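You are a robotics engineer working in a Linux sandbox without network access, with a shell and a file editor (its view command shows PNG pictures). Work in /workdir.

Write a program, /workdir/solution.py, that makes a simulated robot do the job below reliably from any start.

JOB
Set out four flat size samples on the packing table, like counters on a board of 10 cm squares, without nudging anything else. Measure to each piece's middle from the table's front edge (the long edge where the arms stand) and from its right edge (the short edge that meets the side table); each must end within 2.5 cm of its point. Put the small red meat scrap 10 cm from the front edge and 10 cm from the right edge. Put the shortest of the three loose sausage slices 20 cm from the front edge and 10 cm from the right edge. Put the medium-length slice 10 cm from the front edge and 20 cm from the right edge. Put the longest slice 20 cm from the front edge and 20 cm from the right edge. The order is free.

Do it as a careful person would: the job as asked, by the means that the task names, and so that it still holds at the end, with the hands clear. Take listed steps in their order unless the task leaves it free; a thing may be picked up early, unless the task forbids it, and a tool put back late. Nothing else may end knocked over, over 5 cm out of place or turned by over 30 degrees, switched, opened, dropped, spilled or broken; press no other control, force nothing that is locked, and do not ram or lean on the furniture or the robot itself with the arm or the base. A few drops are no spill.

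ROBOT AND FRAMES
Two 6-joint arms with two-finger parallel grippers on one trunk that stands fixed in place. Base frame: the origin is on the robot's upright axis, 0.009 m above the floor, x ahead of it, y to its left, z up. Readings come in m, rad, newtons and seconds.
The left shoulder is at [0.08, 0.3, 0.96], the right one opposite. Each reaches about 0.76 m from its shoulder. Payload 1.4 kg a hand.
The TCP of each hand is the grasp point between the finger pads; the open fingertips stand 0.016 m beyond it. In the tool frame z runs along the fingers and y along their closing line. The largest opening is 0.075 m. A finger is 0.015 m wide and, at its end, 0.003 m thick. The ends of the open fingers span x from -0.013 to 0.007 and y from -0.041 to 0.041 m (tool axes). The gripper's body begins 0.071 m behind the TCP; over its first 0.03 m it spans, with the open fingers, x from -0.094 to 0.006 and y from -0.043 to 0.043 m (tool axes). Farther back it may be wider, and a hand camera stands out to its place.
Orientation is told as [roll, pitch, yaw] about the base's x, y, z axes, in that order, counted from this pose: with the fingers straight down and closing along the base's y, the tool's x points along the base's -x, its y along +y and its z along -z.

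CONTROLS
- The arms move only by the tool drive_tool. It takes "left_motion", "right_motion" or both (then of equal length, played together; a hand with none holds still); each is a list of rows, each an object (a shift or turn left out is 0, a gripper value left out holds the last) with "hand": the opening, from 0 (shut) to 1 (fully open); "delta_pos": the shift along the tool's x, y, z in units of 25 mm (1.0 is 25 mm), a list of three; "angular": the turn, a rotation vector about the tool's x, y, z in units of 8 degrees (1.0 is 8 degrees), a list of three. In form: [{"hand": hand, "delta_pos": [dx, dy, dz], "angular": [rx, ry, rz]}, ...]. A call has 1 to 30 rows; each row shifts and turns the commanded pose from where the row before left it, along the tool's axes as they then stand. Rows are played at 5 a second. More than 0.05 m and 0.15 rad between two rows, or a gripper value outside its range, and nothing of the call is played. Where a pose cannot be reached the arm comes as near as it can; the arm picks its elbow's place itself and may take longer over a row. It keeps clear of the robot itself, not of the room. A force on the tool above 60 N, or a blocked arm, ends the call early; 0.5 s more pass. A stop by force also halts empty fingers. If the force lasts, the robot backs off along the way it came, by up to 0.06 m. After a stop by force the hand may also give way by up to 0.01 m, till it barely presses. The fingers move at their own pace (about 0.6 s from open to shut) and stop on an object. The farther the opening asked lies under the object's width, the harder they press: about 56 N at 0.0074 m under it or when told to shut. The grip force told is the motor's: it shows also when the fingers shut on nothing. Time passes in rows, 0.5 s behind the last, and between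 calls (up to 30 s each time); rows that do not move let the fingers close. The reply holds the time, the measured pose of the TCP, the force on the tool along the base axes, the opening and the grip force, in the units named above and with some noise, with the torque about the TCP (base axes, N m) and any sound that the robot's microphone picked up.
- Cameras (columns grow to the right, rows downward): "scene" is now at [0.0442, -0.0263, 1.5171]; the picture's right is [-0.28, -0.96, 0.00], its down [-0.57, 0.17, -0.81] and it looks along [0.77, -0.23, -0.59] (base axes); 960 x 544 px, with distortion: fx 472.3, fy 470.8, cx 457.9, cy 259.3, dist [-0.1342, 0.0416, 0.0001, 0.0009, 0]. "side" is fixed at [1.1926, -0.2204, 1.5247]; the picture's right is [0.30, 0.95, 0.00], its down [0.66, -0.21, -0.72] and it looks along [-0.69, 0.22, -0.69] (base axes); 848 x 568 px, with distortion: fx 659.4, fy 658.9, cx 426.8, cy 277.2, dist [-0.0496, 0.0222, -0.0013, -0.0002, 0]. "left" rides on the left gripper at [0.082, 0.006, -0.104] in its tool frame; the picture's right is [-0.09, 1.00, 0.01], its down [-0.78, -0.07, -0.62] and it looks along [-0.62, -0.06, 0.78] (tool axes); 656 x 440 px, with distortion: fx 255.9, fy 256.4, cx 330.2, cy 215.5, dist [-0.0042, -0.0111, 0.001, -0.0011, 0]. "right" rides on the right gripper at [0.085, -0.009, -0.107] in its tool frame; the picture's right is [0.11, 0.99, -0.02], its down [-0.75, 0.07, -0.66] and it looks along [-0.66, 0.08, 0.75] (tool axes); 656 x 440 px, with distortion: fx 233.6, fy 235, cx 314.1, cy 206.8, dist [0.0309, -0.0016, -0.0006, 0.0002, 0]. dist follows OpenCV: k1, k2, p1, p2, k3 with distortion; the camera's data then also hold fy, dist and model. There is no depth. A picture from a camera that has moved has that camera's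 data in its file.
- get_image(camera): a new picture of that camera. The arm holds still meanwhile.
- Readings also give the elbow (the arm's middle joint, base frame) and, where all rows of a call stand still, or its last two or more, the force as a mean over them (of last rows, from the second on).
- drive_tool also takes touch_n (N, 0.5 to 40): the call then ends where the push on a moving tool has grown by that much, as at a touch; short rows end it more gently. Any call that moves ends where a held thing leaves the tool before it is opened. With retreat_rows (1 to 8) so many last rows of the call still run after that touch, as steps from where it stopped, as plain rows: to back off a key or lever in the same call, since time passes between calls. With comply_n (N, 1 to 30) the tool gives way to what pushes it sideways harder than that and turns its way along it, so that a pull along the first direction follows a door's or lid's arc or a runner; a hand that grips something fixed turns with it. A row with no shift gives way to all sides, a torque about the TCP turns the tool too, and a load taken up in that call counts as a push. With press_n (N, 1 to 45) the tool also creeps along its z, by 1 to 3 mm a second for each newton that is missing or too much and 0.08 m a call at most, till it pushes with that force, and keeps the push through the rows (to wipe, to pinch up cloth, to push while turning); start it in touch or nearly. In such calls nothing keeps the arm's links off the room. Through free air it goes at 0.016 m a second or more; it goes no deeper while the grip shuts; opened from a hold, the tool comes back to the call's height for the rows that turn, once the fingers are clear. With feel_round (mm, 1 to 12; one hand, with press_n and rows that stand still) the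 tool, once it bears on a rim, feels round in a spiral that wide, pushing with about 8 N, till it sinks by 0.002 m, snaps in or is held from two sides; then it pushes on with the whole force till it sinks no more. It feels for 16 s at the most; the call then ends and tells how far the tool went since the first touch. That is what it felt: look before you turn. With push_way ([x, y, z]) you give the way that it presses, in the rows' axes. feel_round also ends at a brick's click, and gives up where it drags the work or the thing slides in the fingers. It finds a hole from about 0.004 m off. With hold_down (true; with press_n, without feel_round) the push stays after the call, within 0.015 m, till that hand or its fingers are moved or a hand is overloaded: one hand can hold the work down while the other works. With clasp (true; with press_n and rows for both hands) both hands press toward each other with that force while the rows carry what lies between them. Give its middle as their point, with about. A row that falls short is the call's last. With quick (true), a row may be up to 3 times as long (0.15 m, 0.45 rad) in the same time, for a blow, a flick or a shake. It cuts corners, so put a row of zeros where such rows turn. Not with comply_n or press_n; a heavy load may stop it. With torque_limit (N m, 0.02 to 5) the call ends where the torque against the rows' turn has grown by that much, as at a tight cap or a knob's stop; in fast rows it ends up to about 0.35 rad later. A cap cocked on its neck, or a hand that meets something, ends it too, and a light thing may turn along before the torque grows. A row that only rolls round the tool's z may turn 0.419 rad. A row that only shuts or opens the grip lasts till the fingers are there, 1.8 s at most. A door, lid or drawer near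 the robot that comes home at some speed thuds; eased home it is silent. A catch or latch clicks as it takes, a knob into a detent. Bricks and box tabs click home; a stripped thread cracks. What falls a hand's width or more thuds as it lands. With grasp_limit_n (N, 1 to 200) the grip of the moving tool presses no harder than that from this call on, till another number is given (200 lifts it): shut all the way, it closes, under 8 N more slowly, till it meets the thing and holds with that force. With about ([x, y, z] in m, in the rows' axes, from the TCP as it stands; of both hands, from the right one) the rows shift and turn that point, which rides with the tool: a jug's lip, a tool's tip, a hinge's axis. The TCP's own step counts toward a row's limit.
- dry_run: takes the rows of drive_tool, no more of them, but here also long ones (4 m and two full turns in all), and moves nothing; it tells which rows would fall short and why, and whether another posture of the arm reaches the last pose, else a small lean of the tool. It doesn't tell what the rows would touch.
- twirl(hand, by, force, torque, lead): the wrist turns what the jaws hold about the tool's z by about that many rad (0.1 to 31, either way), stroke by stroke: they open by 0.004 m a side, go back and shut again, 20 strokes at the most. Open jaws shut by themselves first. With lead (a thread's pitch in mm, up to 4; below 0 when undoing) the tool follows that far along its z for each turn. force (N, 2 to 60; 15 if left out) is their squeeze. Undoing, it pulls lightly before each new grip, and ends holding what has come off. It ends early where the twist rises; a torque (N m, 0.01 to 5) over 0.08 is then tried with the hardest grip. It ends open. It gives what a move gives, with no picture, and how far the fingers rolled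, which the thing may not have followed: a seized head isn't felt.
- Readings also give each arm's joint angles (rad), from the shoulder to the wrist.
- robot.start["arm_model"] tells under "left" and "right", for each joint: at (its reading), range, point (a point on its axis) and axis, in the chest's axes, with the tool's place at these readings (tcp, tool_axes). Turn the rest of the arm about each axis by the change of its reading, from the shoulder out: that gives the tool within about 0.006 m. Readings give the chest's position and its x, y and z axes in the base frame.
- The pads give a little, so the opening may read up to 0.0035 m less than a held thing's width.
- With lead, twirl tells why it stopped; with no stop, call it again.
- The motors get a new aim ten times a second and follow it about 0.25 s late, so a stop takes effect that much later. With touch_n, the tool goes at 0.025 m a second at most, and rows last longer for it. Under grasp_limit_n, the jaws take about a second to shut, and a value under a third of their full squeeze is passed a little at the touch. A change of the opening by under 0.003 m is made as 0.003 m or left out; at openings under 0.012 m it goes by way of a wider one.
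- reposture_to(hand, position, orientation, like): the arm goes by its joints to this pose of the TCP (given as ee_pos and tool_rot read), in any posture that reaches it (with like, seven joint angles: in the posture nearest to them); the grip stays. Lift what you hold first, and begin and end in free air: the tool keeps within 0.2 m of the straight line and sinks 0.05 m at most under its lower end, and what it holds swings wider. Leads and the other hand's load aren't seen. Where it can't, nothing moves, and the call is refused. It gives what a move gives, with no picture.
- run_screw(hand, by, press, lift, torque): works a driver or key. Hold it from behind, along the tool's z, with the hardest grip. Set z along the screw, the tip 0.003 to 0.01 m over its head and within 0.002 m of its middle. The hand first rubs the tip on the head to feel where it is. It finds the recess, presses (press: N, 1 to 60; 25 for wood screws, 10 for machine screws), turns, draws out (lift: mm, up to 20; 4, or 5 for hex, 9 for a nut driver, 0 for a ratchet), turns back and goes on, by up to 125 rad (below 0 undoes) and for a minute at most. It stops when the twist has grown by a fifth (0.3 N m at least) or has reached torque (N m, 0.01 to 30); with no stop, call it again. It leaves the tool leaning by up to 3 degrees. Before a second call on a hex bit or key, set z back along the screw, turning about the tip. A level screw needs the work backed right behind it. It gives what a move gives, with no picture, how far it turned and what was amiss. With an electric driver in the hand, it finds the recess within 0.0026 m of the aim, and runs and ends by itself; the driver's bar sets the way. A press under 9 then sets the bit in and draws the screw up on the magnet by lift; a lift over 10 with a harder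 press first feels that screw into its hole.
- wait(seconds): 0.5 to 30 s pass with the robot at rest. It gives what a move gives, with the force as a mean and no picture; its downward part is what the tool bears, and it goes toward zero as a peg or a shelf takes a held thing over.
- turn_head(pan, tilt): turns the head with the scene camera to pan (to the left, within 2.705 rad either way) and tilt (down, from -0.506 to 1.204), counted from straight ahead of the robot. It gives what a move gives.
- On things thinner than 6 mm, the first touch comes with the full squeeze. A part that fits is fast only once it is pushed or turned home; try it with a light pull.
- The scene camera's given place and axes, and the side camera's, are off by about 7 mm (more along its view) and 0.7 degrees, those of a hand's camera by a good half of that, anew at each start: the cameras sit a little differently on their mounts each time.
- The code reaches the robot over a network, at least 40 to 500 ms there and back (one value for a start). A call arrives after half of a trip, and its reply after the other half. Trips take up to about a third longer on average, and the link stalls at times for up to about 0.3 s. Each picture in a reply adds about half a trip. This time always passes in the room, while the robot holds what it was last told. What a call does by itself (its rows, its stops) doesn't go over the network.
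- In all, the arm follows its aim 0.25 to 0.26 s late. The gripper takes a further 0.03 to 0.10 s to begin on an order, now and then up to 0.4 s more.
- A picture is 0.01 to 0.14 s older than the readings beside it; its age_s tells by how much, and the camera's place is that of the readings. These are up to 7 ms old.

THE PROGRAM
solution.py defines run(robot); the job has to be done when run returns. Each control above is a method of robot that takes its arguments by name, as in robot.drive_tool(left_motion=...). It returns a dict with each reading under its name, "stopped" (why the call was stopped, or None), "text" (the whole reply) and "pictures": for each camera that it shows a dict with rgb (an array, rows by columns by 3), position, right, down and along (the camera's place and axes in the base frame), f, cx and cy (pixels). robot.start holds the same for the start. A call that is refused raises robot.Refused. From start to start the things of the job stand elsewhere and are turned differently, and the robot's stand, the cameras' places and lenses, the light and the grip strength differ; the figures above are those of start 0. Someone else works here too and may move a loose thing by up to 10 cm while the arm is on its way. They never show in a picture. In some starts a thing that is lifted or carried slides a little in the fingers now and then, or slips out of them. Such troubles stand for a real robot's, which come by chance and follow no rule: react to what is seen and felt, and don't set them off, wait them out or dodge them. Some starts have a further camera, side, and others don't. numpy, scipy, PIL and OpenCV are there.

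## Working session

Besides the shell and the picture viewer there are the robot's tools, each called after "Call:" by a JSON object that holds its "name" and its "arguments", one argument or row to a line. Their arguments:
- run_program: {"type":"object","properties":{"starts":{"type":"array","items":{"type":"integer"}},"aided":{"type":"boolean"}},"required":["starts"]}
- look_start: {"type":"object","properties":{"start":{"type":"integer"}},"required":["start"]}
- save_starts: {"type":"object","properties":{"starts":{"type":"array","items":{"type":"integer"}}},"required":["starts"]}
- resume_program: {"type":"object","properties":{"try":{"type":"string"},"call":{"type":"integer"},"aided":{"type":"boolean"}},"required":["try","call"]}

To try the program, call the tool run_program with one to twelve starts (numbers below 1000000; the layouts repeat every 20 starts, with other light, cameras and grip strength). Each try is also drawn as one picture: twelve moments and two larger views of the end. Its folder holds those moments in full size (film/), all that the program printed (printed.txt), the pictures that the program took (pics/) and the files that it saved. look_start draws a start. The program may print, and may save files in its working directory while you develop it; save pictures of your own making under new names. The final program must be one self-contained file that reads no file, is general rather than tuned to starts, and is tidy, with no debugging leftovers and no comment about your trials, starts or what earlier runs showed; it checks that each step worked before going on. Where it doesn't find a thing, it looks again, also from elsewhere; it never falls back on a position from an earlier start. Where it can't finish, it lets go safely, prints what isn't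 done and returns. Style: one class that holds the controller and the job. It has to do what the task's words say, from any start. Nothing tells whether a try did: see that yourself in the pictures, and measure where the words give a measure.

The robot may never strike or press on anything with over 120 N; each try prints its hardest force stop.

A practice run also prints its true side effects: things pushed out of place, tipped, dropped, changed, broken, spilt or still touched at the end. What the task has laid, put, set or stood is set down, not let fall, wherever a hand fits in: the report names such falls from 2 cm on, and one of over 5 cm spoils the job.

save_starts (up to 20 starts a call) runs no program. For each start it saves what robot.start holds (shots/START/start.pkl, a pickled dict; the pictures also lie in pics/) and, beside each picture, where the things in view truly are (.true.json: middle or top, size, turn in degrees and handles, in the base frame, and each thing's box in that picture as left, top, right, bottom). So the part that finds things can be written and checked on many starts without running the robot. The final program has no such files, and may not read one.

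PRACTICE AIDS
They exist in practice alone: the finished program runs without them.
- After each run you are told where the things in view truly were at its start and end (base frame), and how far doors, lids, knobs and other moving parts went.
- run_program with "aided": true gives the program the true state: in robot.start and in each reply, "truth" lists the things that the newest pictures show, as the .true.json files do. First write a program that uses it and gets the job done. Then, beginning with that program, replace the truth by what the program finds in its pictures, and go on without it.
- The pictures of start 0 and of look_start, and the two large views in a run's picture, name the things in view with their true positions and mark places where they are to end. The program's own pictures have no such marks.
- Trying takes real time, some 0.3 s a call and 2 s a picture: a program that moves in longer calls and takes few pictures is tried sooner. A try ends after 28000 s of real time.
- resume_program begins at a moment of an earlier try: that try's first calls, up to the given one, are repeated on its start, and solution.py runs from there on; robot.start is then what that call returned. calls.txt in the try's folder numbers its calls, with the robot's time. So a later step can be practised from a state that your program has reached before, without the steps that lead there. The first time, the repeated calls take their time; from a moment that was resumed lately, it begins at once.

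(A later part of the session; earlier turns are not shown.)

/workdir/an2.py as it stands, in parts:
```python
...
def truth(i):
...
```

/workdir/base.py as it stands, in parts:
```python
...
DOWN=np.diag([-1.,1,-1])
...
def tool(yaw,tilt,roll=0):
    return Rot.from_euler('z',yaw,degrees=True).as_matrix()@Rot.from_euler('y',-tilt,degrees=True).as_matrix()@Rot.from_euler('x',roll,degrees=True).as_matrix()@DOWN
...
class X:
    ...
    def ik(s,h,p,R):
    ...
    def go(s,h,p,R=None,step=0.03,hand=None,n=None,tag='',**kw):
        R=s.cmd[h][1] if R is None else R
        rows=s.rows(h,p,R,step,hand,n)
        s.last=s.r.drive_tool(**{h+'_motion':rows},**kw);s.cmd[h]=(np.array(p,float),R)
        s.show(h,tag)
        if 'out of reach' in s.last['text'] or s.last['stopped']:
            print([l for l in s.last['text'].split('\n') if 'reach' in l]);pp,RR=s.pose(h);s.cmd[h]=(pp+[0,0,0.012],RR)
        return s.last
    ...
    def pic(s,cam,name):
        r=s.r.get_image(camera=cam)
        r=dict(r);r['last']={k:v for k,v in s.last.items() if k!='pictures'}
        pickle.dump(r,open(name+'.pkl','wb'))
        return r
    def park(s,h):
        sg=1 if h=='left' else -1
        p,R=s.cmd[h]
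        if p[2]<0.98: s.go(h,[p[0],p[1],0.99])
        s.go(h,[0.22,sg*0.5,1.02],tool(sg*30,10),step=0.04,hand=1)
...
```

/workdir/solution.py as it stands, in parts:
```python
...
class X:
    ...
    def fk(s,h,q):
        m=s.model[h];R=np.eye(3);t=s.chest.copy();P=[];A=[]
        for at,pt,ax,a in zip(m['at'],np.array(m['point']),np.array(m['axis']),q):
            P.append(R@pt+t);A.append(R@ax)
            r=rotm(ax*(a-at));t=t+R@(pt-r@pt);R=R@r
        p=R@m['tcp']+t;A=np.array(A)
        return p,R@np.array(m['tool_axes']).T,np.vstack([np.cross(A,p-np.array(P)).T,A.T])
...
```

View /workdir/z.png

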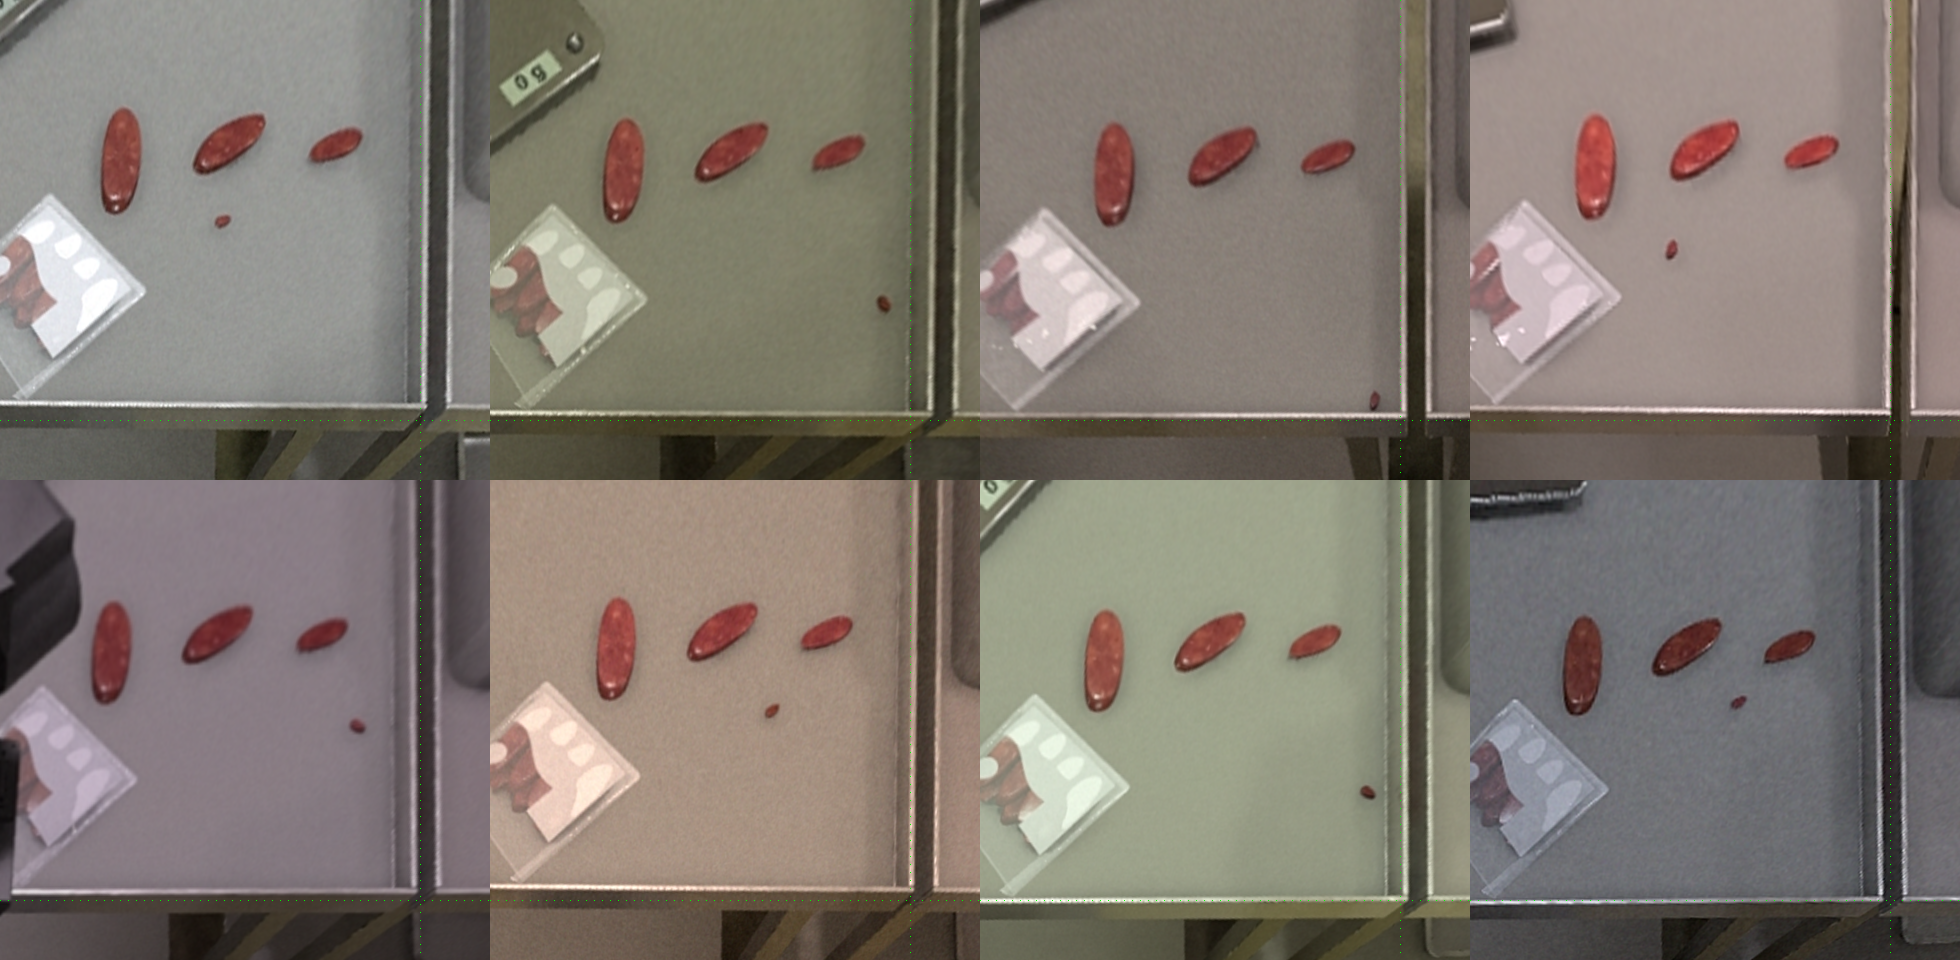

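```bash
cd /workdir; cat > vis.py <<'E'
from types import SimpleNamespace

import cv2
import numpy as np
from scipy.optimize import least_squares
from scipy.spatial.transform import Rotation

UP = np.array([0.0, 0.0, 1.0])
RIM_HEIGHT = 0.025
PIECE_MIDDLE = 0.0035
MAP_STEP = 0.001
MAP_SIZE = 0.62


def turn(vector):
    """Rotation matrix of a rotation vector."""
    return cv2.Rodrigues(np.asarray(vector, float))[0]


def turn_vector(matrix):
    return Rotation.from_matrix(matrix).as_rotvec()


def as_view(picture):
    """A picture with its lens and its camera's pose (axes as columns)."""
    lens = np.array([[picture["f"], 0, picture["cx"]],
                     [0, picture.get("fy", picture["f"]), picture["cy"]], [0, 0, 1.0]])
    return SimpleNamespace(
        rgb=np.ascontiguousarray(picture["rgb"]), lens=lens,
        dist=np.array(picture.get("dist", np.zeros(5)), float),
        place=np.array(picture["position"], float),
        axes=np.array([picture["right"], picture["down"], picture["along"]], float).T)


def rays(view, pixels):
    """Unit directions through the given pixels."""
    pixels = np.asarray(pixels, float).reshape(-1, 1, 2)
    flat = cv2.undistortPointsIter(pixels, view.lens, view.dist, None, None, (3, 30, 1e-7))
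    way = np.c_[flat.reshape(-1, 2), np.ones(len(flat))] @ view.axes.T
    return way / np.linalg.norm(way, axis=1, keepdims=True)


def project(view, points):
    """Pixels of points; those far outside the field of view get (-99, -99)."""
    local = (points - view.place) @ view.axes
    depth = np.maximum(local[..., 2], 1e-6)
    x, y = local[..., 0] / depth, local[..., 1] / depth
    k1, k2, p1, p2, k3 = view.dist
    r = np.minimum(x * x + y * y, 4.0)
    gain = 1 + r * (k1 + r * (k2 + r * k3))
    bent = np.stack([x * gain + 2 * p1 * x * y + p2 * (r + 2 * x * x),
                     y * gain + p1 * (r + 2 * y * y) + 2 * p2 * x * y], -1)
    pixels = bent * np.diag(view.lens)[:2] + view.lens[:2, 2]
    pixels[r >= 4.0] = -99
    return pixels


def sample(view, image, points):
    """The image's values at a grid of points, NaN where they are out of the picture."""
    pixels = project(view, points).astype(np.float32)
    return cv2.remap(image.astype(np.float32), pixels, None, cv2.INTER_LINEAR,
                     borderValue=(np.nan,) * 3)


def grid(origin, axes, us, vs):
    return origin + us[:, None, None] * axes[:, 0] + vs[None, :, None] * axes[:, 1]


def brightness(view):
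    return np.log(view.rgb.mean(2, dtype=np.float32) + 10)


def redness(view):
    """How much redder each pixel is than the picture's greys; shade doesn't change it."""
    rgb = cv2.GaussianBlur(view.rgb.astype(np.float32), (0, 0), 0.6) + 8
    ratio = np.log(rgb[..., 0] / rgb[..., 1])
    return ratio - np.median(ratio)


def line_planes(view, hidden=None):
    """For each straight line in the picture: the normal of its plane of sight, and its length."""
    grey = cv2.GaussianBlur(cv2.cvtColor(view.rgb, cv2.COLOR_RGB2GRAY), (0, 0), 0.8)
    found = cv2.createLineSegmentDetector().detect(cv2.createCLAHE(3, (4, 4)).apply(grey))[0]
    if found is None:
        return np.zeros((0, 3)), np.zeros(0)
    ends = found.reshape(-1, 2, 2)
    length = np.linalg.norm(ends[:, 0] - ends[:, 1], axis=1)
    keep = length > 25
    if hidden is not None:
        column, row = ends.mean(1).astype(int).T
        keep &= ~hidden[row.clip(0, hidden.shape[0] - 1), column.clip(0, hidden.shape[1] - 1)]
    if not keep.any():
        return np.zeros((0, 3)), np.zeros(0)
    normal = np.cross(rays(view, ends[keep, 0]), rays(view, ends[keep, 1]))
    return normal / np.linalg.norm(normal, axis=1, keepdims=True), length[keep]


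def square_up(normals, lengths, room_axes, spans):
    """The small turn (within spans, degrees) that lays the most lines along the room's axes.

    room_axes holds, for each line, these axes as columns in the frame of its normal.
    """
    def misses(turns):
        return np.abs(np.einsum("gij,nj,nik->gnk", turns, normals, room_axes, optimize=True)).min(2)

    ranges = [np.radians(np.arange(-span, span + 0.1)) for span in spans]
    tries = np.stack(np.meshgrid(*ranges), -1).reshape(-1, 3)
    fit = np.exp(-0.5 * (misses(Rotation.from_rotvec(tries).as_matrix()) / 0.015) ** 2) @ lengths
    best = least_squares(lambda v: misses(turn(v)[None])[0] * np.sqrt(lengths / 50),
                         tries[fit.argmax()] + 1e-4, loss="cauchy", f_scale=0.006)
    return turn(best.x), int((best.fun < 0.012).sum())


def levelled(view):
    """The view with its camera's roll and pitch set right by the room's lines."""
    normals, lengths = line_planes(view)
    if len(lengths) >= 20:
        fix, agreeing = square_up(normals, lengths, np.tile(np.eye(3), (len(lengths), 1, 1)), (2, 2, 20))
        if agreeing >= 20 and fix[2, 2] > np.cos(np.radians(3)):
            view.axes = turn(np.cross(fix[2], UP)) @ view.axes
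    return view


def trace_step(strip, offsets, along):
    """Line (slope, offset) of the sharpest rise across a strip's rows, traced along its columns."""
    rise = np.nan_to_num(np.gradient(cv2.blur(strip, (9, 1)), axis=0))
    at, strength = offsets[rise.argmax(0)], rise.max(0)
    good = strength > 0.3 * np.percentile(strength, 75)
    fit = least_squares(lambda c: np.polyval(c, along[good]) - at[good], [0, np.median(at[good])],
                        loss="cauchy", f_scale=0.001)
    return fit.x


def find_corner(view, height):
    """The table's front right corner and its axes (away from the front, away from the right).

    The front edge is the farthest long step from dark to bright ahead of the robot; the right
    edge is the left bank of the dark gap between the two tables. None if either isn't seen.
    """
    light = brightness(view)
    origin = (height + RIM_HEIGHT) * UP
    ahead, across = np.arange(0.18, 0.62, 0.002), np.arange(-0.8, 0.8, 0.008)
    yaws = np.radians(np.arange(-20, 20.1, 0.4))
    steps = []
    for yaw in yaws:
        strip = sample(view, light, grid(origin, turn(yaw * UP), ahead, across))
        steps.append(np.nan_to_num(strip[4:] - strip[:-4]).clip(-0.4, 0.4).mean(1))
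    steps = np.array(steps)
    if steps.max() < 0.06:
        return None
    farthest = np.nonzero(steps.max(0) > 0.6 * steps.max())[0][-1]
    steps[:, :max(farthest - 6, 0)] = 0
    best_yaw, best_row = np.unravel_index(steps.argmax(), steps.shape)
    axes = turn(yaws[best_yaw] * UP)
    origin = origin + ahead[best_row + 2] * axes[:, 0]

    deep, across = np.arange(0.02, 0.7, 0.004), np.arange(-0.8, 0.6, 0.002)
    gaps = []
    for skew in np.arange(-0.03, 0.031, 0.005):
        strip = sample(view, light, grid(origin, axes @ [[1, 0], [skew, 1], [0, 0]], deep, across))
        step = np.nan_to_num(strip[:, 4:] - strip[:, :-4]).clip(-0.4, 0.4).mean(0)
        far_bank = np.array([-step[max(i - 22, 0):i + 1].min() for i in range(len(step))])
        score = np.minimum(step, 1.5 * far_bank) + 0.2 * step
        gaps.append((score.max(), skew, across[score.argmax() + 2]))
    score, skew, side = max(gaps)
    if score < 0.12:
        return None
    origin = origin + side * axes[:, 1]

    near, along = np.arange(-0.012, 0.0121, 0.0005), np.arange(0.02, 0.5, 0.002)
    front = trace_step(sample(view, light, grid(origin, axes, near, along)), near, along)
    right = trace_step(sample(view, light, grid(origin, axes @ [[0, 1], [1, skew], [0, 0]], near, along)),
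                       near, along)
    corner = origin + axes @ [front[1], right[1], -RIM_HEIGHT]
    return corner, axes @ turn((right[0] + skew - front[0]) / 2 * UP)


def outline_of(mask):
    """Middle, length, width and heading of a mask on the table's map, and how oval it is."""
    cells = np.argwhere(mask) * MAP_STEP
    spread, ways = np.linalg.eigh(np.cov(cells.T))
    width, length = 4 * np.sqrt(np.maximum(spread, 1e-9))
    inside = (((cells - cells.mean(0)) @ ways / [width, length]) ** 2).sum(1) <= 0.25
    area = np.pi / 4 * width * length / MAP_STEP ** 2
    return SimpleNamespace(at=cells.mean(0), length=length, width=width,
                           heading=np.arctan2(ways[1, 1], ways[0, 1]),
                           oval=inside.sum() / (len(cells) + area - inside.sum()))
E
cat > an3.py <<'E'
import pickle,sys,time
from an2 import truth
from vis import *
np.set_printoptions(precision=3,suppress=True,linewidth=200)
L=[(0,'runs/003_start0/s1.pkl'),(3,'runs/003_start3/s1.pkl'),(12,'runs/003_start12/s1.pkl'),(14,'runs/003_start14/s1.pkl')]+[(i,f'shots/{i}/start.pkl') for i in range(40)]
for i,f in L:
    o,R,T=truth(i);t0=time.time()
    v=levelled(as_view(pickle.load(open(f,'rb'))['pictures']['scene']))
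    r=find_corner(v,o[2])
    if r is None: print(i,'none');continue
    c,A=r
    us=np.arange(0,0.62,0.001)
    red=np.nan_to_num(sample(v,redness(v),grid(c+0.0035*UP,A,us,us)))
    red-=np.median(red[20:400,20:400])
    n,lab,st,ce=cv2.connectedComponentsWithStats((red>0.3).astype(np.uint8))
    B=[(outline_of(lab==k),red[lab==k].max()) for k in range(1,n) if st[k,4]>20]
    s='%2d c%s %4.1f |'%(i,((c-o)[:2]*1000).round(0),np.degrees(turn_vector(A@R.T)[2]))
    for t in T:
        uv=((np.array(t['centre'])-o)@R)[:2]
        b,m=min(B,key=lambda b:np.linalg.norm(b[0].at-uv))
        s+=' %3.0f %3.0f %2.0fx%2.0f %.1f|'%(*((b.at-uv)*1000),b.length*1000,b.width*1000,m) if np.linalg.norm(b.at-uv)<0.03 else '        --        |'
    print(s,len(B))
print(time.time()-t0)
E
python3 an3.py
```

```text
 0 c[  5. -11.] -0.2 |   4   9 13x 9 0.5|   5   8 57x25 0.8|   5   9 87x35 0.8|   8  10 106x40 0.7| 4
 3 c[ -2. -14.] -0.4 |   2   7 12x10 0.5|   4   8 56x24 0.8|   4   8 87x34 0.8|   6   8 106x40 0.7| 4
12 c[ -1. -33.]  0.1 |   4  28 11x 6 0.4|   1  30 57x25 0.8|   2  30 83x36 0.8|        --        | 4
14 c[-2. -7.] -0.2 |   3   6 15x 9 0.5|   3   6 58x27 0.9|   4   7 85x38 0.9|   6   7 107x41 0.8| 4
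 0 c[  7. -18.]  0.1 |   6  17 13x 9 0.5|   8  15 57x24 0.8|   8  16 87x34 0.8|  11  18 107x40 0.7| 4
 1 c[ 1. -7.]  0.2 |   2   8 13x 8 0.5|        --        |   2   7 85x34 0.8|   5   6 106x39 0.7| 3
 2 c[-14. -15.] -0.9 |   2   7 17x 8 0.7|   1   7 56x24 0.8|   2   7 85x34 0.8|   4   7 105x40 0.7| 4
 3 c[ -2. -15.] -0.4 |   2   8 14x11 0.5|   3   8 56x24 0.8|   3   9 88x33 0.8|   6   8 106x41 0.7| 4
 4 c[ 2. -1.]  0.1 |        --        |   3  20 11x 4 0.4|   1   6 85x32 0.7|   3   5 104x39 0.6| 3
 5 c[ -5. 180.] -0.3 |        --        |        --        |        --        |        --        | 3
 6 c[7. 0.]  0.3 |   1   7 11x 9 0.5|   1   7 55x23 0.8|   2   7 85x33 0.8|   4   6 105x39 0.7| 4
 7 c[-13.  -5.] -0.1 |   2  10 15x 9 0.7|        --        |   7  10 88x33 0.8|   8  12 108x40 0.6| 3
 8 c[ 2. -0.]  0.2 |   1   5 16x 9 0.6|  -1   6 56x24 0.7|  -1   4 85x33 0.7|   1   3 105x39 0.7| 4
 9 c[ 3. -1.] -0.4 |   1   4 13x 8 0.5|  -1   6 56x24 0.7|  -0   4 84x34 0.7|   3   2 104x39 0.6| 4
10 c[-1.  7.] -0.0 |  -1   4 12x 8 0.5|  -1   5 56x24 0.7|  -1   4 83x33 0.7|   2   1 103x39 0.6| 4
11 c[  4. -17.]  0.1 |   5   8 18x 9 0.7|        --        |   6   9 88x36 1.0|   8  10 109x41 0.9| 3
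12 c[ 1. -8.]  0.1 |   3   4 13x 6 0.4|   3   6 57x25 0.8|   4   6 83x36 0.8|  10   7 94x41 0.7| 4
13 c[-13. -15.] -0.3 |   3   5 16x 9 0.6|   2   7 56x23 0.7|   2   6 85x34 0.7|   5   6 105x39 0.6| 4
14 c[-3. -7.] -0.1 |   3   6 15x 9 0.5|   2   6 58x27 0.9|   3   7 85x37 0.9|   5   7 108x41 0.8| 4
15 c[  3. -14.]  0.6 |   5  14 13x 7 0.5|  -1  23 31x21 0.6|   5  13 82x32 0.6|   9  13 100x37 0.5| 4
16 c[-2.  3.]  0.7 |        --        |   3   7 57x24 0.7|   3   8 88x33 0.7|   6   7 107x40 0.6| 3
17 c[-4. -3.]  0.2 |   2   7 12x 9 0.6|   0   6 56x24 0.7|   0   6 85x33 0.8|   3   4 104x39 0.6| 4
18 c[ -5. -10.] -0.0 |   2   7 13x 8 0.6|   2   8 55x23 0.6|   2   7 84x32 0.6|   5   6 101x38 0.5| 4
19 c[-1. -1.]  0.2 |   1   6 16x 9 0.7|  -1   6 55x23 0.7|  -1   5 84x33 0.7|   2   3 103x39 0.6| 4
20 c[-9.  6.]  0.1 |  -2   4  9x 7 0.4|        --        |  -7  11 58x33 0.7|   1   2 102x38 0.6| 3
21 c[ 3. -3.] -0.2 |   2   6 15x10 0.6|   2   7 55x23 0.7|   2   6 85x32 0.7|   5   5 103x39 0.6| 4
22 c[-8. -2.] -0.3 |  -2   5 18x 8 0.5|  -3   5 56x24 0.7|  -3   3 85x33 0.7|   0   1 103x39 0.6| 4
23 c[ 6. -6.]  0.2 |   1   7 14x10 0.5|   2   7 57x25 0.8|   1   6 88x34 0.8|   4   5 108x40 0.7| 4
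24 c[-6.  7.] -0.6 |   2   6 15x 9 0.5|        --        |  -1   4 84x32 0.6|   2   1 105x38 0.5| 3
25 c[11. -0.]  0.5 |        --        |        --        |  -0   5 87x35 0.9|   2   3 107x40 0.8| 2
26 c[ 3. -5.]  0.9 |   4   7 13x10 0.6|   4   8 56x24 0.8|   5   9 86x34 0.8|   7   9 105x40 0.7| 4
27 c[ 1. -6.]  0.4 |   1   8 13x 8 0.6|        --        |   6   9 89x33 0.8|   8  10 107x40 0.7| 3
28 c[ -4. -10.] -0.2 |   4   6 16x10 0.6|   4   7 57x25 0.8|   4   8 87x34 0.8|   6   8 107x40 0.7| 5
29 c[-4. -8.] -0.2 |        --        |        --        |  -5  17 56x35 0.8|   6   7 106x40 0.8| 2
30 c[-14. -14.] -0.0 |   3   7 12x 7 0.5|   4   7 57x24 0.8|   4   9 86x34 0.8|   6   8 107x40 0.7| 4
31 c[ -9. -11.] -0.7 |   2   6 17x 7 0.6|  -5  28 17x10 0.6|   2   7 87x34 0.8|   4   7 107x40 0.7| 4
32 c[ 2. -2.]  0.9 |   4   5 12x 7 0.4|   3   6 58x25 0.8|   3   7 83x37 0.9|   5   8 106x41 0.8| 4
33 c[-15.  -8.]  0.3 |   4   7 14x 8 0.5|   5   8 56x23 0.7|   5   8 84x33 0.7|   7   9 105x39 0.6| 4
34 c[  2. -12.] -0.4 |   2   6 16x 9 0.6|   3   7 57x25 0.7|   4   7 84x36 0.7|   5   7 106x40 0.7| 4
35 c[-11.  16.] -1.4 |  -3 -14 16x 9 0.5|  -9  -9 30x13 0.8|  -4 -11 84x34 0.8|  -5 -12 105x39 0.7| 4
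36 c[-9. -7.]  0.1 |        --        |   5   9 57x24 0.8|   6  10 88x33 0.8|   8  10 108x40 0.7| 3
37 c[11. -4.]  0.8 |   4   7 15x10 0.6|   5   8 58x25 0.8|   6  10 88x35 0.8|   8  10 108x41 0.7| 4
38 c[1. 9.]  0.4 |  -1   4 13x 8 0.6|  -2   6 55x23 0.8|  -2   3 84x32 0.8|  -0   1 104x39 0.7| 4
39 c[4. 2.]  0.7 |   2   7 17x 9 0.6|   1   7 57x24 0.8|   1   6 87x34 0.8|   4   5 107x40 0.7| 4
0.3018462657928467
```

```bash
cd /workdir; cat > an4.py <<'E'
import pickle
from an2 import truth
from vis import *
L=[(0,'runs/003_start0/s1.pkl'),(3,'runs/003_start3/s1.pkl'),(12,'runs/003_start12/s1.pkl'),(14,'runs/003_start14/s1.pkl')]+[(i,f'shots/{i}/start.pkl') for i in (2,6,12,32,34,15,35,17,38,22)]
out=[]
for i,f in L:
    o,R,T=truth(i)
    v=levelled(as_view(pickle.load(open(f,'rb'))['pictures']['scene']))
    im=np.nan_to_num(sample(v,v.rgb,grid(o+0.025*UP,R,np.arange(0.85,-0.04,-0.002),np.arange(0.06,-0.08,-0.001))))
    out.append(im[...,::-1].astype(np.uint8))
cv2.imwrite('z.png',np.hstack(out))
E
python3 an4.py
```

```text
(no output)
```

View /workdir/z.png

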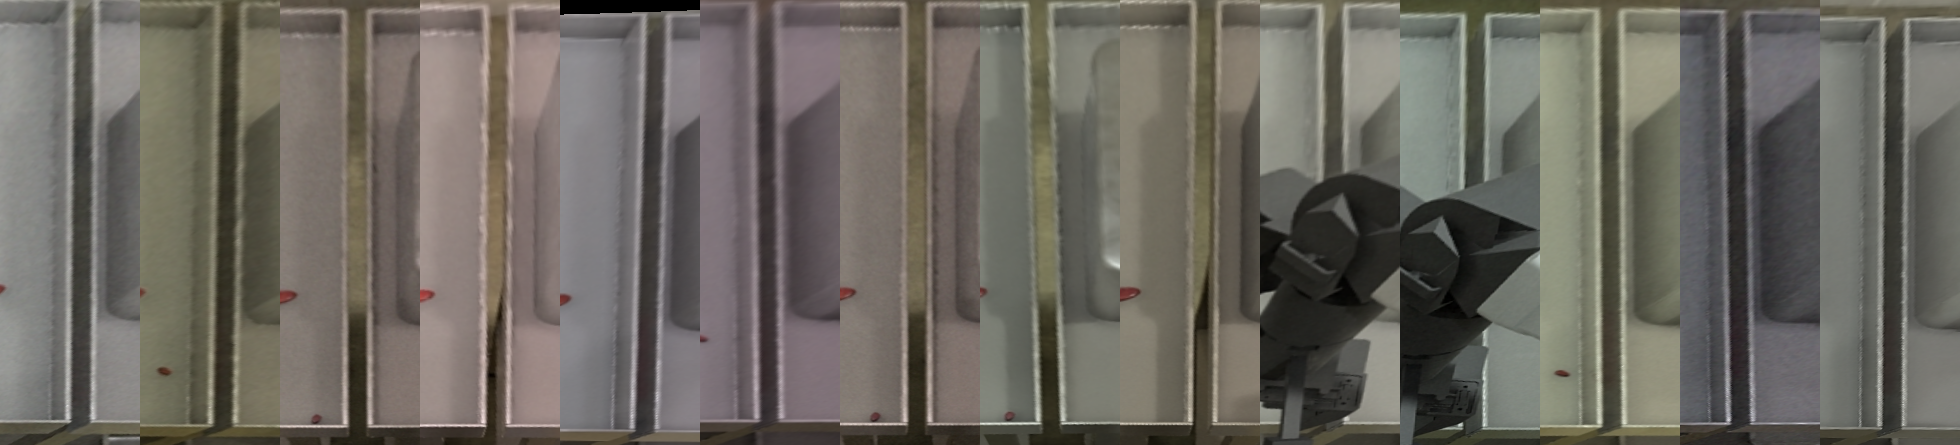

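```bash
cd /workdir; python3 - <<'E'
s=open('vis.py').read()
a=s.index("    deep, across = np.arange(0.02, 0.7");b=s.index("    origin = origin + side * axes[:, 1]")
s=s[:a]+'''    deep, across = np.arange(0.02, 0.6, 0.004), np.arange(-0.8, 0.6, 0.002)
    gaps = []
    for skew in np.arange(-0.03, 0.031, 0.005):
        strip = sample(view, light, grid(origin, axes @ [[1, 0], [skew, 1], [0, 0]], deep, across))
        for width in range(7, 15):
            bed = cv2.filter2D(strip, -1, np.ones((1, width)) / width, anchor=(0, 0))[:, 2:-width - 1]
            banks = np.minimum(strip[:, :-width - 3], strip[:, width + 3:])
            depth = np.nan_to_num(banks - bed).clip(-0.3, 0.6).mean(0)
            gaps.append((depth.max(), skew, across[depth.argmax() + width + 2]))
    depth, skew, side = max(gaps)
    if depth < 0.15:
        return None
'''+s[b:]
s=s.replace("    return np.log(view.rgb.mean(2, dtype=np.float32) + 10)","    \"\"\"Log brightness in blue, in which steel stands out best from the floor.\"\"\"\n    return np.log(view.rgb[..., 2].astype(np.float32) + 10)")
s=s.replace("corner = origin + axes @ [front[1], right[1], -RIM_HEIGHT]","corner = origin + axes @ [front[1] + RIM_WIDTH / 2, right[1] + RIM_WIDTH / 2, -RIM_HEIGHT]")
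s=s.replace("RIM_HEIGHT = 0.025\n","RIM_HEIGHT = 0.025\nRIM_WIDTH = 0.006\n")
open('vis.py','w').write(s)
E
python3 an3.py | cut -c1-60 | paste - - 
cat > an5.py <<'E'
import pickle
from an2 import truth
from vis import *
L=[(0,'runs/003_start0/s1.pkl'),(12,'runs/003_start12/s1.pkl')]+[(i,f'shots/{i}/start.pkl') for i in (2,38,28)]
out=[]
for i,f in L:
    o,R,T=truth(i)
    v=levelled(as_view(pickle.load(open(f,'rb'))['pictures']['scene']))
    c,A=find_corner(v,o[2]);us=np.arange(0,0.62,0.001);G=grid(c+0.0035*UP,A,us,us)
    red=np.nan_to_num(sample(v,redness(v),G))
    g=cv2.GaussianBlur(np.log(v.rgb.mean(2,dtype=np.float32)+10),(0,0),1.0)
    e=np.nan_to_num(sample(v,np.hypot(*np.gradient(g)),G))
    print(np.median(e))
    im=np.vstack([(red*300).clip(0,255)[::-1,::-1],(e*4000).clip(0,255)[::-1,::-1]])
    out.append(cv2.resize(im.astype(np.uint8),None,fx=0.6,fy=0.6,interpolation=cv2.INTER_AREA))
cv2.imwrite('z.png',np.hstack(out))
E
python3 an5.py
```

```text
 0 c[ 7. -8.] -0.3 |   1   7 13x 9 0.5|   3   6 57x25 0.8|  	 3 c[  1. -11.] -0.4 |  -1   4 12x 9 0.5|   1   5 56x24 0.8|
12 c[-1. -7.]  0.3 |   1   2 12x 6 0.4|  -1   3 57x25 0.8|  	14 c[ 0. -4.] -0.1 |   0   3 15x 9 0.5|  -0   3 58x27 0.9|  
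0 none	 1 c[ 4. -4.]  0.2 |  -1   5 13x 8 0.5|        --        |  
 2 c[-11. -12.] -0.9 |  -1   4 17x 8 0.7|  -2   4 56x24 0.8|	 3 c[  0. -11.] -0.4 |  -1   5 14x11 0.5|   0   5 57x24 0.8|
 4 c[5. 3.]  0.2 |        --        |   0  17 12x 4 0.4|  -2	5 none
 6 c[9. 4.]  0.3 |  -2   4 11x 9 0.5|  -2   4 55x23 0.8|  -1	7 none
 8 c[5. 3.]  0.2 |  -2   2 16x 9 0.6|  -4   3 56x24 0.7|  -4	 9 c[6. 1.] -0.4 |  -2   1 13x 8 0.5|  -4   3 56x24 0.7|  -3
10 c[ 3. 10.] -0.0 |  -4   1 12x 8 0.5|  -4   2 56x24 0.7|  	11 none
12 c[ 4. -5.]  0.1 |   1   2 13x 6 0.4|   0   3 57x25 0.8|  	13 c[-10. -13.] -0.3 |  -0   2 16x 9 0.6|  -1   4 56x23 0.7|
14 c[-0. -4.] -0.1 |  -0   3 15x 9 0.6|  -1   4 58x27 0.9|  	15 none
16 c[1. 6.]  0.7 |        --        |   0   5 57x24 0.7|   0	17 c[-1.  1.]  0.3 |  -1   4 12x 9 0.6|  -3   3 56x24 0.7|  
18 c[-3. -7.] -0.0 |  -1   4 13x 8 0.6|  -1   5 55x23 0.6|  	19 c[1. 3.]  0.2 |  -2   3 16x 9 0.7|  -4   3 55x23 0.7|  -4
20 c[-6.  9.]  0.1 |  -5   1  9x 6 0.4|        --        | -	21 none
22 c[-5.  1.] -0.3 |  -5   2 17x 8 0.5|  -6   2 56x24 0.7|  	23 c[ 9. -3.]  0.2 |  -2   4 14x10 0.5|  -1   4 57x25 0.8|  
24 c[-3. 10.] -0.7 |  -1   3 15x 9 0.5|        --        |  	25 c[14.  3.]  0.5 |        --        |        --        |  
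26 c[ 6. -1.]  0.9 |   1   4 13x10 0.6|   1   5 56x24 0.8|  	27 none
28 c[-1. -7.] -0.2 |   1   3 17x10 0.6|   1   4 57x25 0.8|  	29 c[-1. -5.] -0.3 |        --        |        --        |  
30 c[-11. -11.] -0.1 |   1   4 12x 7 0.5|   2   5 57x24 0.8|	31 c[-6. -8.] -0.7 |  -1   3 17x 7 0.6|  -8  25 18x10 0.6|  
32 c[5. 1.]  0.9 |   1   2 12x 7 0.4|  -0   4 58x25 0.8|   0	33 c[-11.  -6.]  0.3 |   1   4 14x 8 0.5|   2   5 56x23 0.7|
34 c[ 5. -9.] -0.4 |  -1   3 16x 9 0.6|  -0   4 57x25 0.7|  	35 none
36 c[-6. -4.]  0.1 |        --        |   3   6 58x24 0.8|  	37 c[13. -1.]  0.8 |   1   4 15x10 0.6|   3   5 58x25 0.8|  
38 c[ 3. 12.]  0.4 |  -4   1 13x 8 0.6|  -5   2 56x23 0.8|  	39 c[7. 6.]  0.6 |  -1   3 17x 9 0.6|  -2   3 57x24 0.8|  -2
0.33638477325439453	
0.0050494857
0.005764419
0.0022831764
0.007883831
0.003957005
```

View /workdir/z.png

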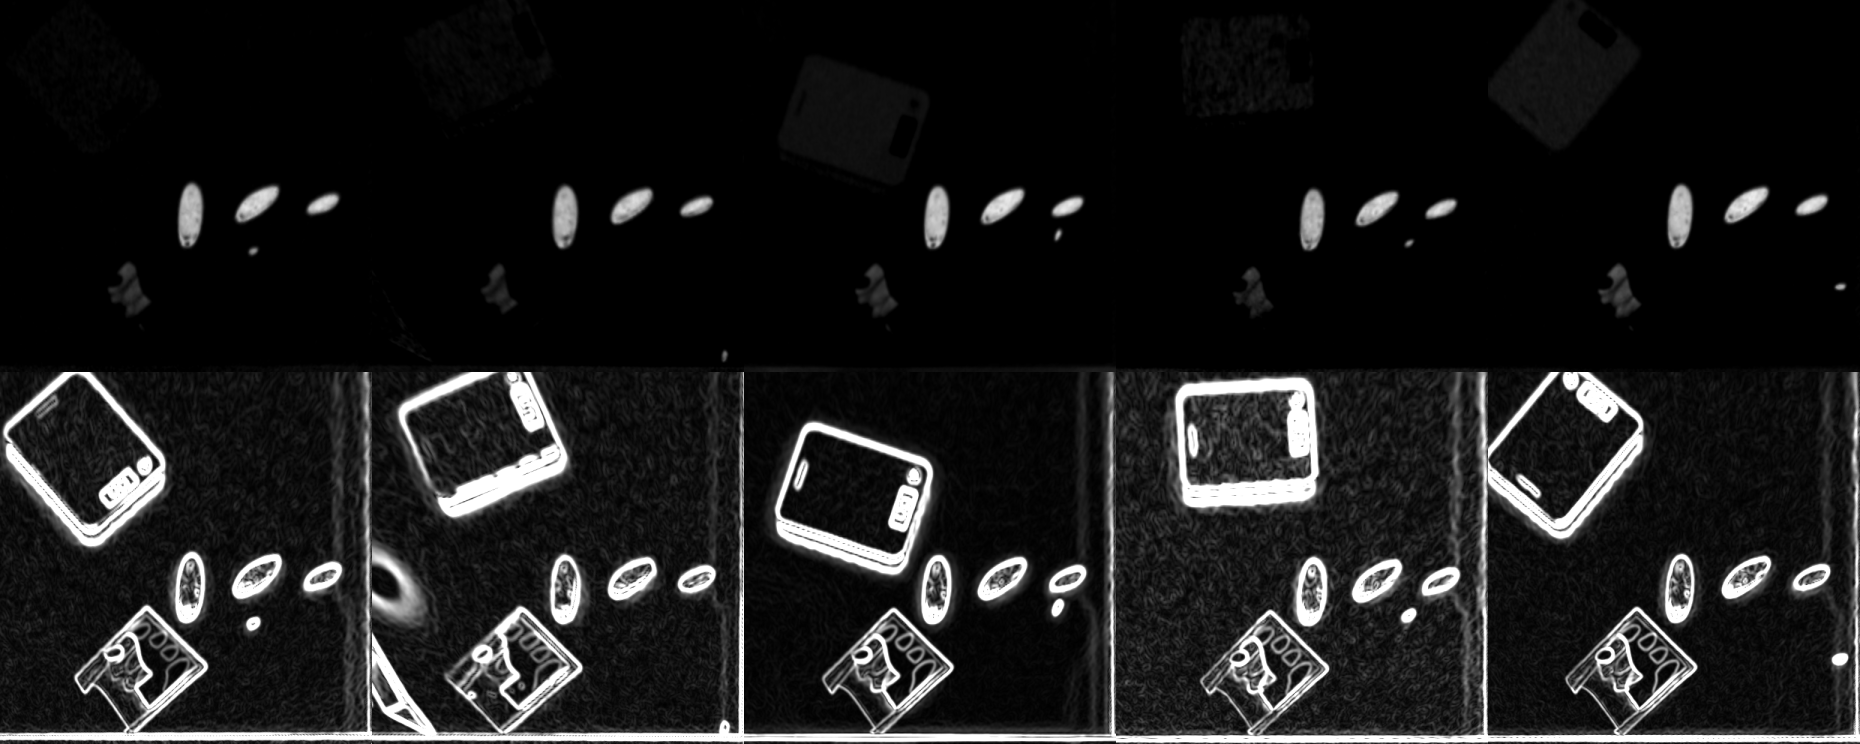

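```bash
cd /workdir; cat > an6.py <<'E'
import pickle
from vis import *
from base import DOWN
out=[]
for s,n in [(0,'h3'),(3,'h2'),(12,'h4'),(14,'h5')]:
    r=pickle.load(open(f'runs/003_start{s}/{n}.pkl','rb'));h,p=list(r['pictures'].items())[0]
    v=as_view(p);L=r['last'];R=Rotation.from_euler('xyz',L[h+'_tool_rot']).as_matrix()@DOWN;t=np.array(L[h+'_ee_pos']);w=L[h+'_width']
    print(R.T@(v.place-t),w)
    zs=np.arange(0.03,-0.08,-0.00025);ys=np.arange(-0.06,0.06,0.00025)
    im=np.nan_to_num(sample(v,v.rgb,grid(t+R@[0.004,0,0],R[:,[2,1]],zs,ys)))
    im=(255*(im/255)**0.6).astype(np.uint8)[...,::-1].copy()
    for z in (0.016,0,-0.02,-0.04,-0.06): im[np.abs(zs-z).argmin(),::6]=(0,255,0)
    for y in (-w/2,w/2,-w/2-0.01,w/2+0.01,-w/2-0.02,w/2+0.02): im[::6,np.abs(ys-y).argmin()]=(0,0,255)
    out.append(im)
cv2.imwrite('z.png',np.hstack(out))
E
python3 an6.py
```

```text
[ 0.0841 -0.009  -0.1069] 0.053
[ 0.0767 -0.0063 -0.104 ] 0.053
[ 0.084   0.0104 -0.1082] 0.0531
[ 0.0789  0.0131 -0.106 ] 0.0229
```

View /workdir/z.png

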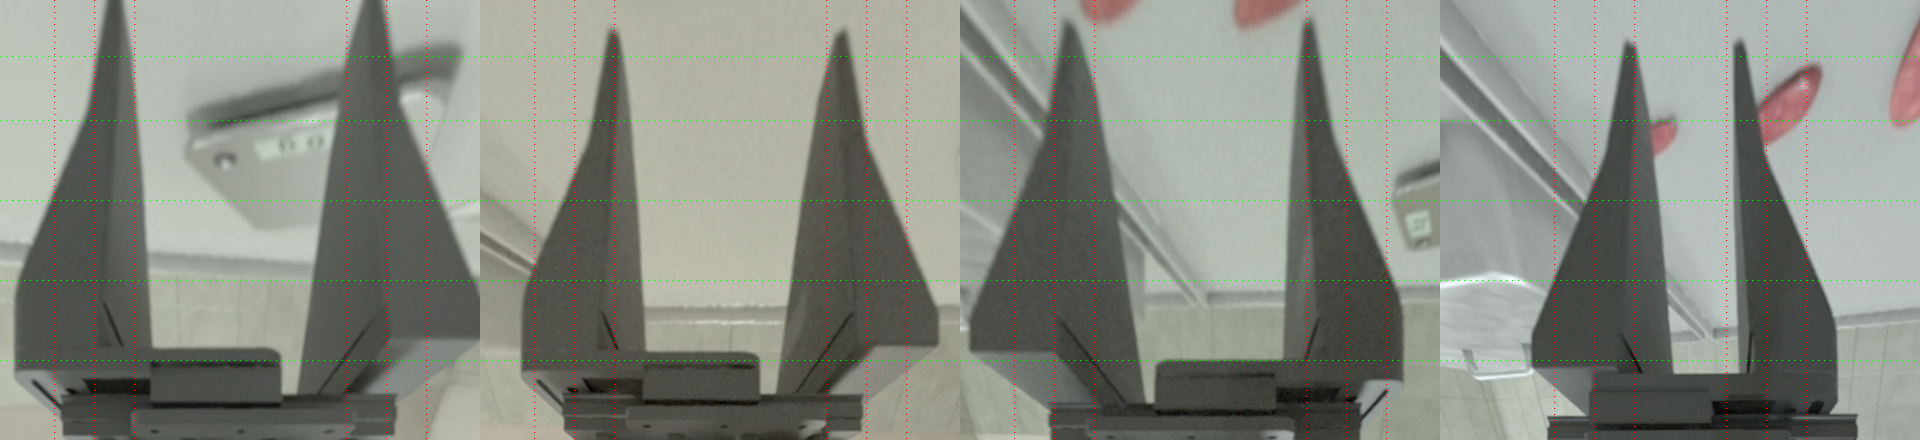

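```bash
cd /workdir; cat base.py > solution.py; cat >> solution.py <<'E'
def run(robot):
    x=X(robot);h='right'
    x.park('left')
    cam=np.array([0.04,-0.02,1.5])
    p=np.array([0.36,-0.08,1.25]);y=(p-cam)/np.linalg.norm(p-cam)
    best=None
    for sg in (1,-1):
      for a in range(0,360,10):
        e1=np.cross(y,[0,0,1.]);e1/=np.linalg.norm(e1);e2=np.cross(y,e1)
        z=np.cos(np.radians(a))*e1+np.sin(np.radians(a))*e2
        R=np.array([np.cross(sg*y,z),sg*y,z]).T
        q=x.ik(h,p,R)
        if q is not None:
            c=np.abs(q-np.array([0.5,0.3,0,1.4,0.3,1.57,0])).max()
            if best is None or c<best[0]: best=(c,q,R)
    print(best[1])
    x.go(h,[0.36,-0.2,1.12],tool(10,50),hand=0)
    rpy=Rot.from_matrix(best[2]@DOWN.T).as_euler('xyz')
    x.last=robot.reposture_to(hand=h,position=p.tolist(),orientation=rpy.tolist(),like=best[1].tolist())
    robot.turn_head(pan=-0.2,tilt=0.7)
    x.last=robot.wait(seconds=0.5)
    x.pic('scene','side')
E
```

```text
(no output)
```

Call:
{"name": "run_program", "arguments": {
  "starts": [0]
}}

```text
start 0: the program crashed; ended at 4 s after 3 calls; force stops 0; side effects: none; picture: runs/005_start0/film.png
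truly, at the start (base frame, m): sausage scrap middle [0.599, -0.213, 0.844], turned 113.0 degrees; packing table top [0.822, 0.59, 0.841], turned -90.0 degrees; loose sausage slice middle [0.675, -0.329, 0.844]; loose sausage slice middle [0.677, -0.219, 0.845]; loose sausage slice middle [0.656, -0.109, 0.846]; slice of the part-filled pouch middle [0.497, -0.069, 0.853]; slice of the part-filled pouch middle [0.504, -0.061, 0.846]; slice of the part-filled pouch middle [0.523, -0.054, 0.853]; part-filled pouch middle [0.516, -0.026, 0.853]; slice of the part-filled pouch middle [0.525, -0.035, 0.846]; slice of the part-filled pouch middle [0.542, -0.032, 0.853]; slice of the part-filled pouch middle [0.548, -0.012, 0.846]; slice of the part-filled pouch middle [0.56, -0.009, 0.853]; top pouch of the fan middle [0.596, 0.494, 0.844]; lower pouch of the fan middle [0.599, 0.491, 0.842]; lower pouch of the fan middle [0.612, 0.476, 0.843]
truly, at the end (base frame, m): sausage scrap middle [0.599, -0.213, 0.844], turned 113.0 degrees; packing table top [0.822, 0.59, 0.841], turned -90.0 degrees; loose sausage slice middle [0.675, -0.329, 0.844]; loose sausage slice middle [0.677, -0.219, 0.845]; loose sausage slice middle [0.656, -0.109, 0.846]; slice of the part-filled pouch middle [0.497, -0.069, 0.853]; slice of the part-filled pouch middle [0.504, -0.061, 0.846]; slice of the part-filled pouch middle [0.523, -0.054, 0.853]; part-filled pouch middle [0.516, -0.026, 0.853]; slice of the part-filled pouch middle [0.525, -0.035, 0.846]; slice of the part-filled pouch middle [0.542, -0.032, 0.853]; slice of the part-filled pouch middle [0.548, -0.012, 0.846]; slice of the part-filled pouch middle [0.56, -0.009, 0.853]; top pouch of the fan middle [0.596, 0.494, 0.844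]; lower pouch of the fan middle [0.599, 0.491, 0.842]; lower pouch of the fan middle [0.61, 0.484, 0.843]
 t1.8 cmd [0.22 0.5  1.02] err [-0.9 -2.6 -1.4] rot [0.1 0.8 0.2] F [-2.7, -4.6, -3.7] w 0.075 0.0 
[ 0.2034 -0.2837  0.      2.1285 -0.733   0.6589  1.0576]
 t4.2 cmd [ 0.36 -0.2   1.12] err [-0.3 -1.1 -0.8] rot [ 0.2  0.7 -0.2] F [2.5, -1.7, 1.8] w 0.0 37.3 
Traceback (most recent call last):
  File "solution.py", line 85, in run
    x.last=robot.reposture_to(hand=h,position=p.tolist(),orientation=rpy.tolist(),like=best[1].tolist())
           ~~~~~~~~~~~~~~~~~~^^^^^^^^^^^^^^^^^^^^^^^^^^^^^^^^^^^^^^^^^^^^^^^^^^^^^^^^^^^^^^^^^^^^^^^^^^^
Refused: it found no way there; nothing moved
```

```bash
cd /workdir; cat > an7.py <<'E'
import pickle,glob
from vis import *
from base import DOWN
r=pickle.load(open(sorted(glob.glob('runs/*/side.pkl'))[-1],'rb'));p=r['pictures']['scene'];h='right'
v=as_view(p);L=r['last'];R=Rotation.from_euler('xyz',L[h+'_tool_rot']).as_matrix()@DOWN;t=np.array(L[h+'_ee_pos'])
xs=np.arange(-0.12,0.13,0.00025);zs=np.arange(-0.15,0.05,0.00025)
im=np.nan_to_num(sample(v,v.rgb,grid(t,R[:,[2,0]],zs,xs)))
im=(255*(im/255)**0.6).astype(np.uint8)[...,::-1].copy()
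for z in np.arange(-0.14,0.05,0.02): im[np.abs(zs-z).argmin(),::6]=(0,255,0) if abs(z)>1e-4 else (0,0,255)
for y in np.arange(-0.1,0.13,0.02): im[::6,np.abs(xs-y).argmin()]=(0,255,0) if abs(y)>1e-4 else (0,0,255)
cv2.imwrite('z.png',im)
E
python3 an7.py
```

```text
Traceback (most recent call last):
  File "/workdir/an7.py", line 4, in <module>
    r=pickle.load(open(sorted(glob.glob('runs/*/side.pkl'))[-1],'rb'));p=r['pictures']['scene'];h='right'
                       ~~~~~~~~~~~~~~~~~~~~~~~~~~~~~~~~~~~~^^^^
IndexError: list index out of range
```

View /workdir/z.png

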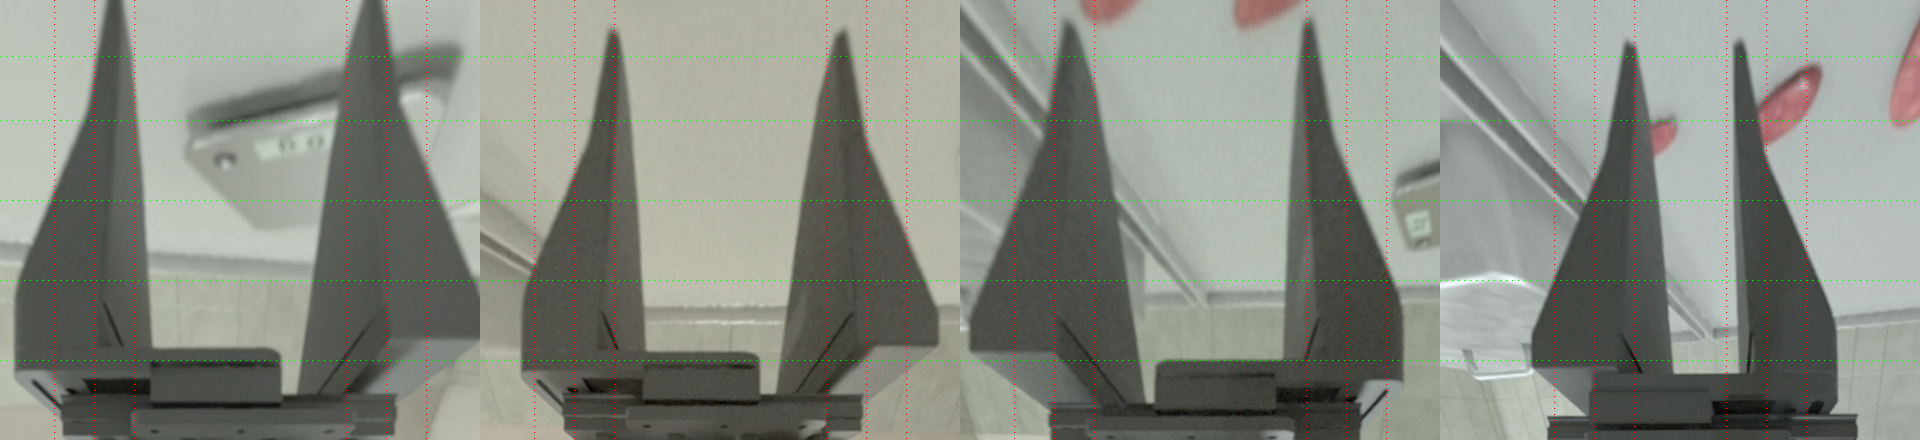

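```bash
cd /workdir; python3 - <<'E'
s=open('solution.py').read()
a=s.index("    rpy=Rot");b=s.index("    robot.turn_head(pan=-0.2")
s=s[:a]+'''    q0=np.array(x.last[h+'_joint angles'])
    for k in np.linspace(0,1,5)[1:]:
        pp,RR,_=x.fk(h,q0+(best[1]-q0)*k);x.go(h,pp,RR)
'''+s[b:]
s=s.replace("p=np.array([0.36,-0.08,1.25])","p=np.array([0.38,-0.12,1.2])")
open('solution.py','w').write(s)
E
```

```text
(no output)
```

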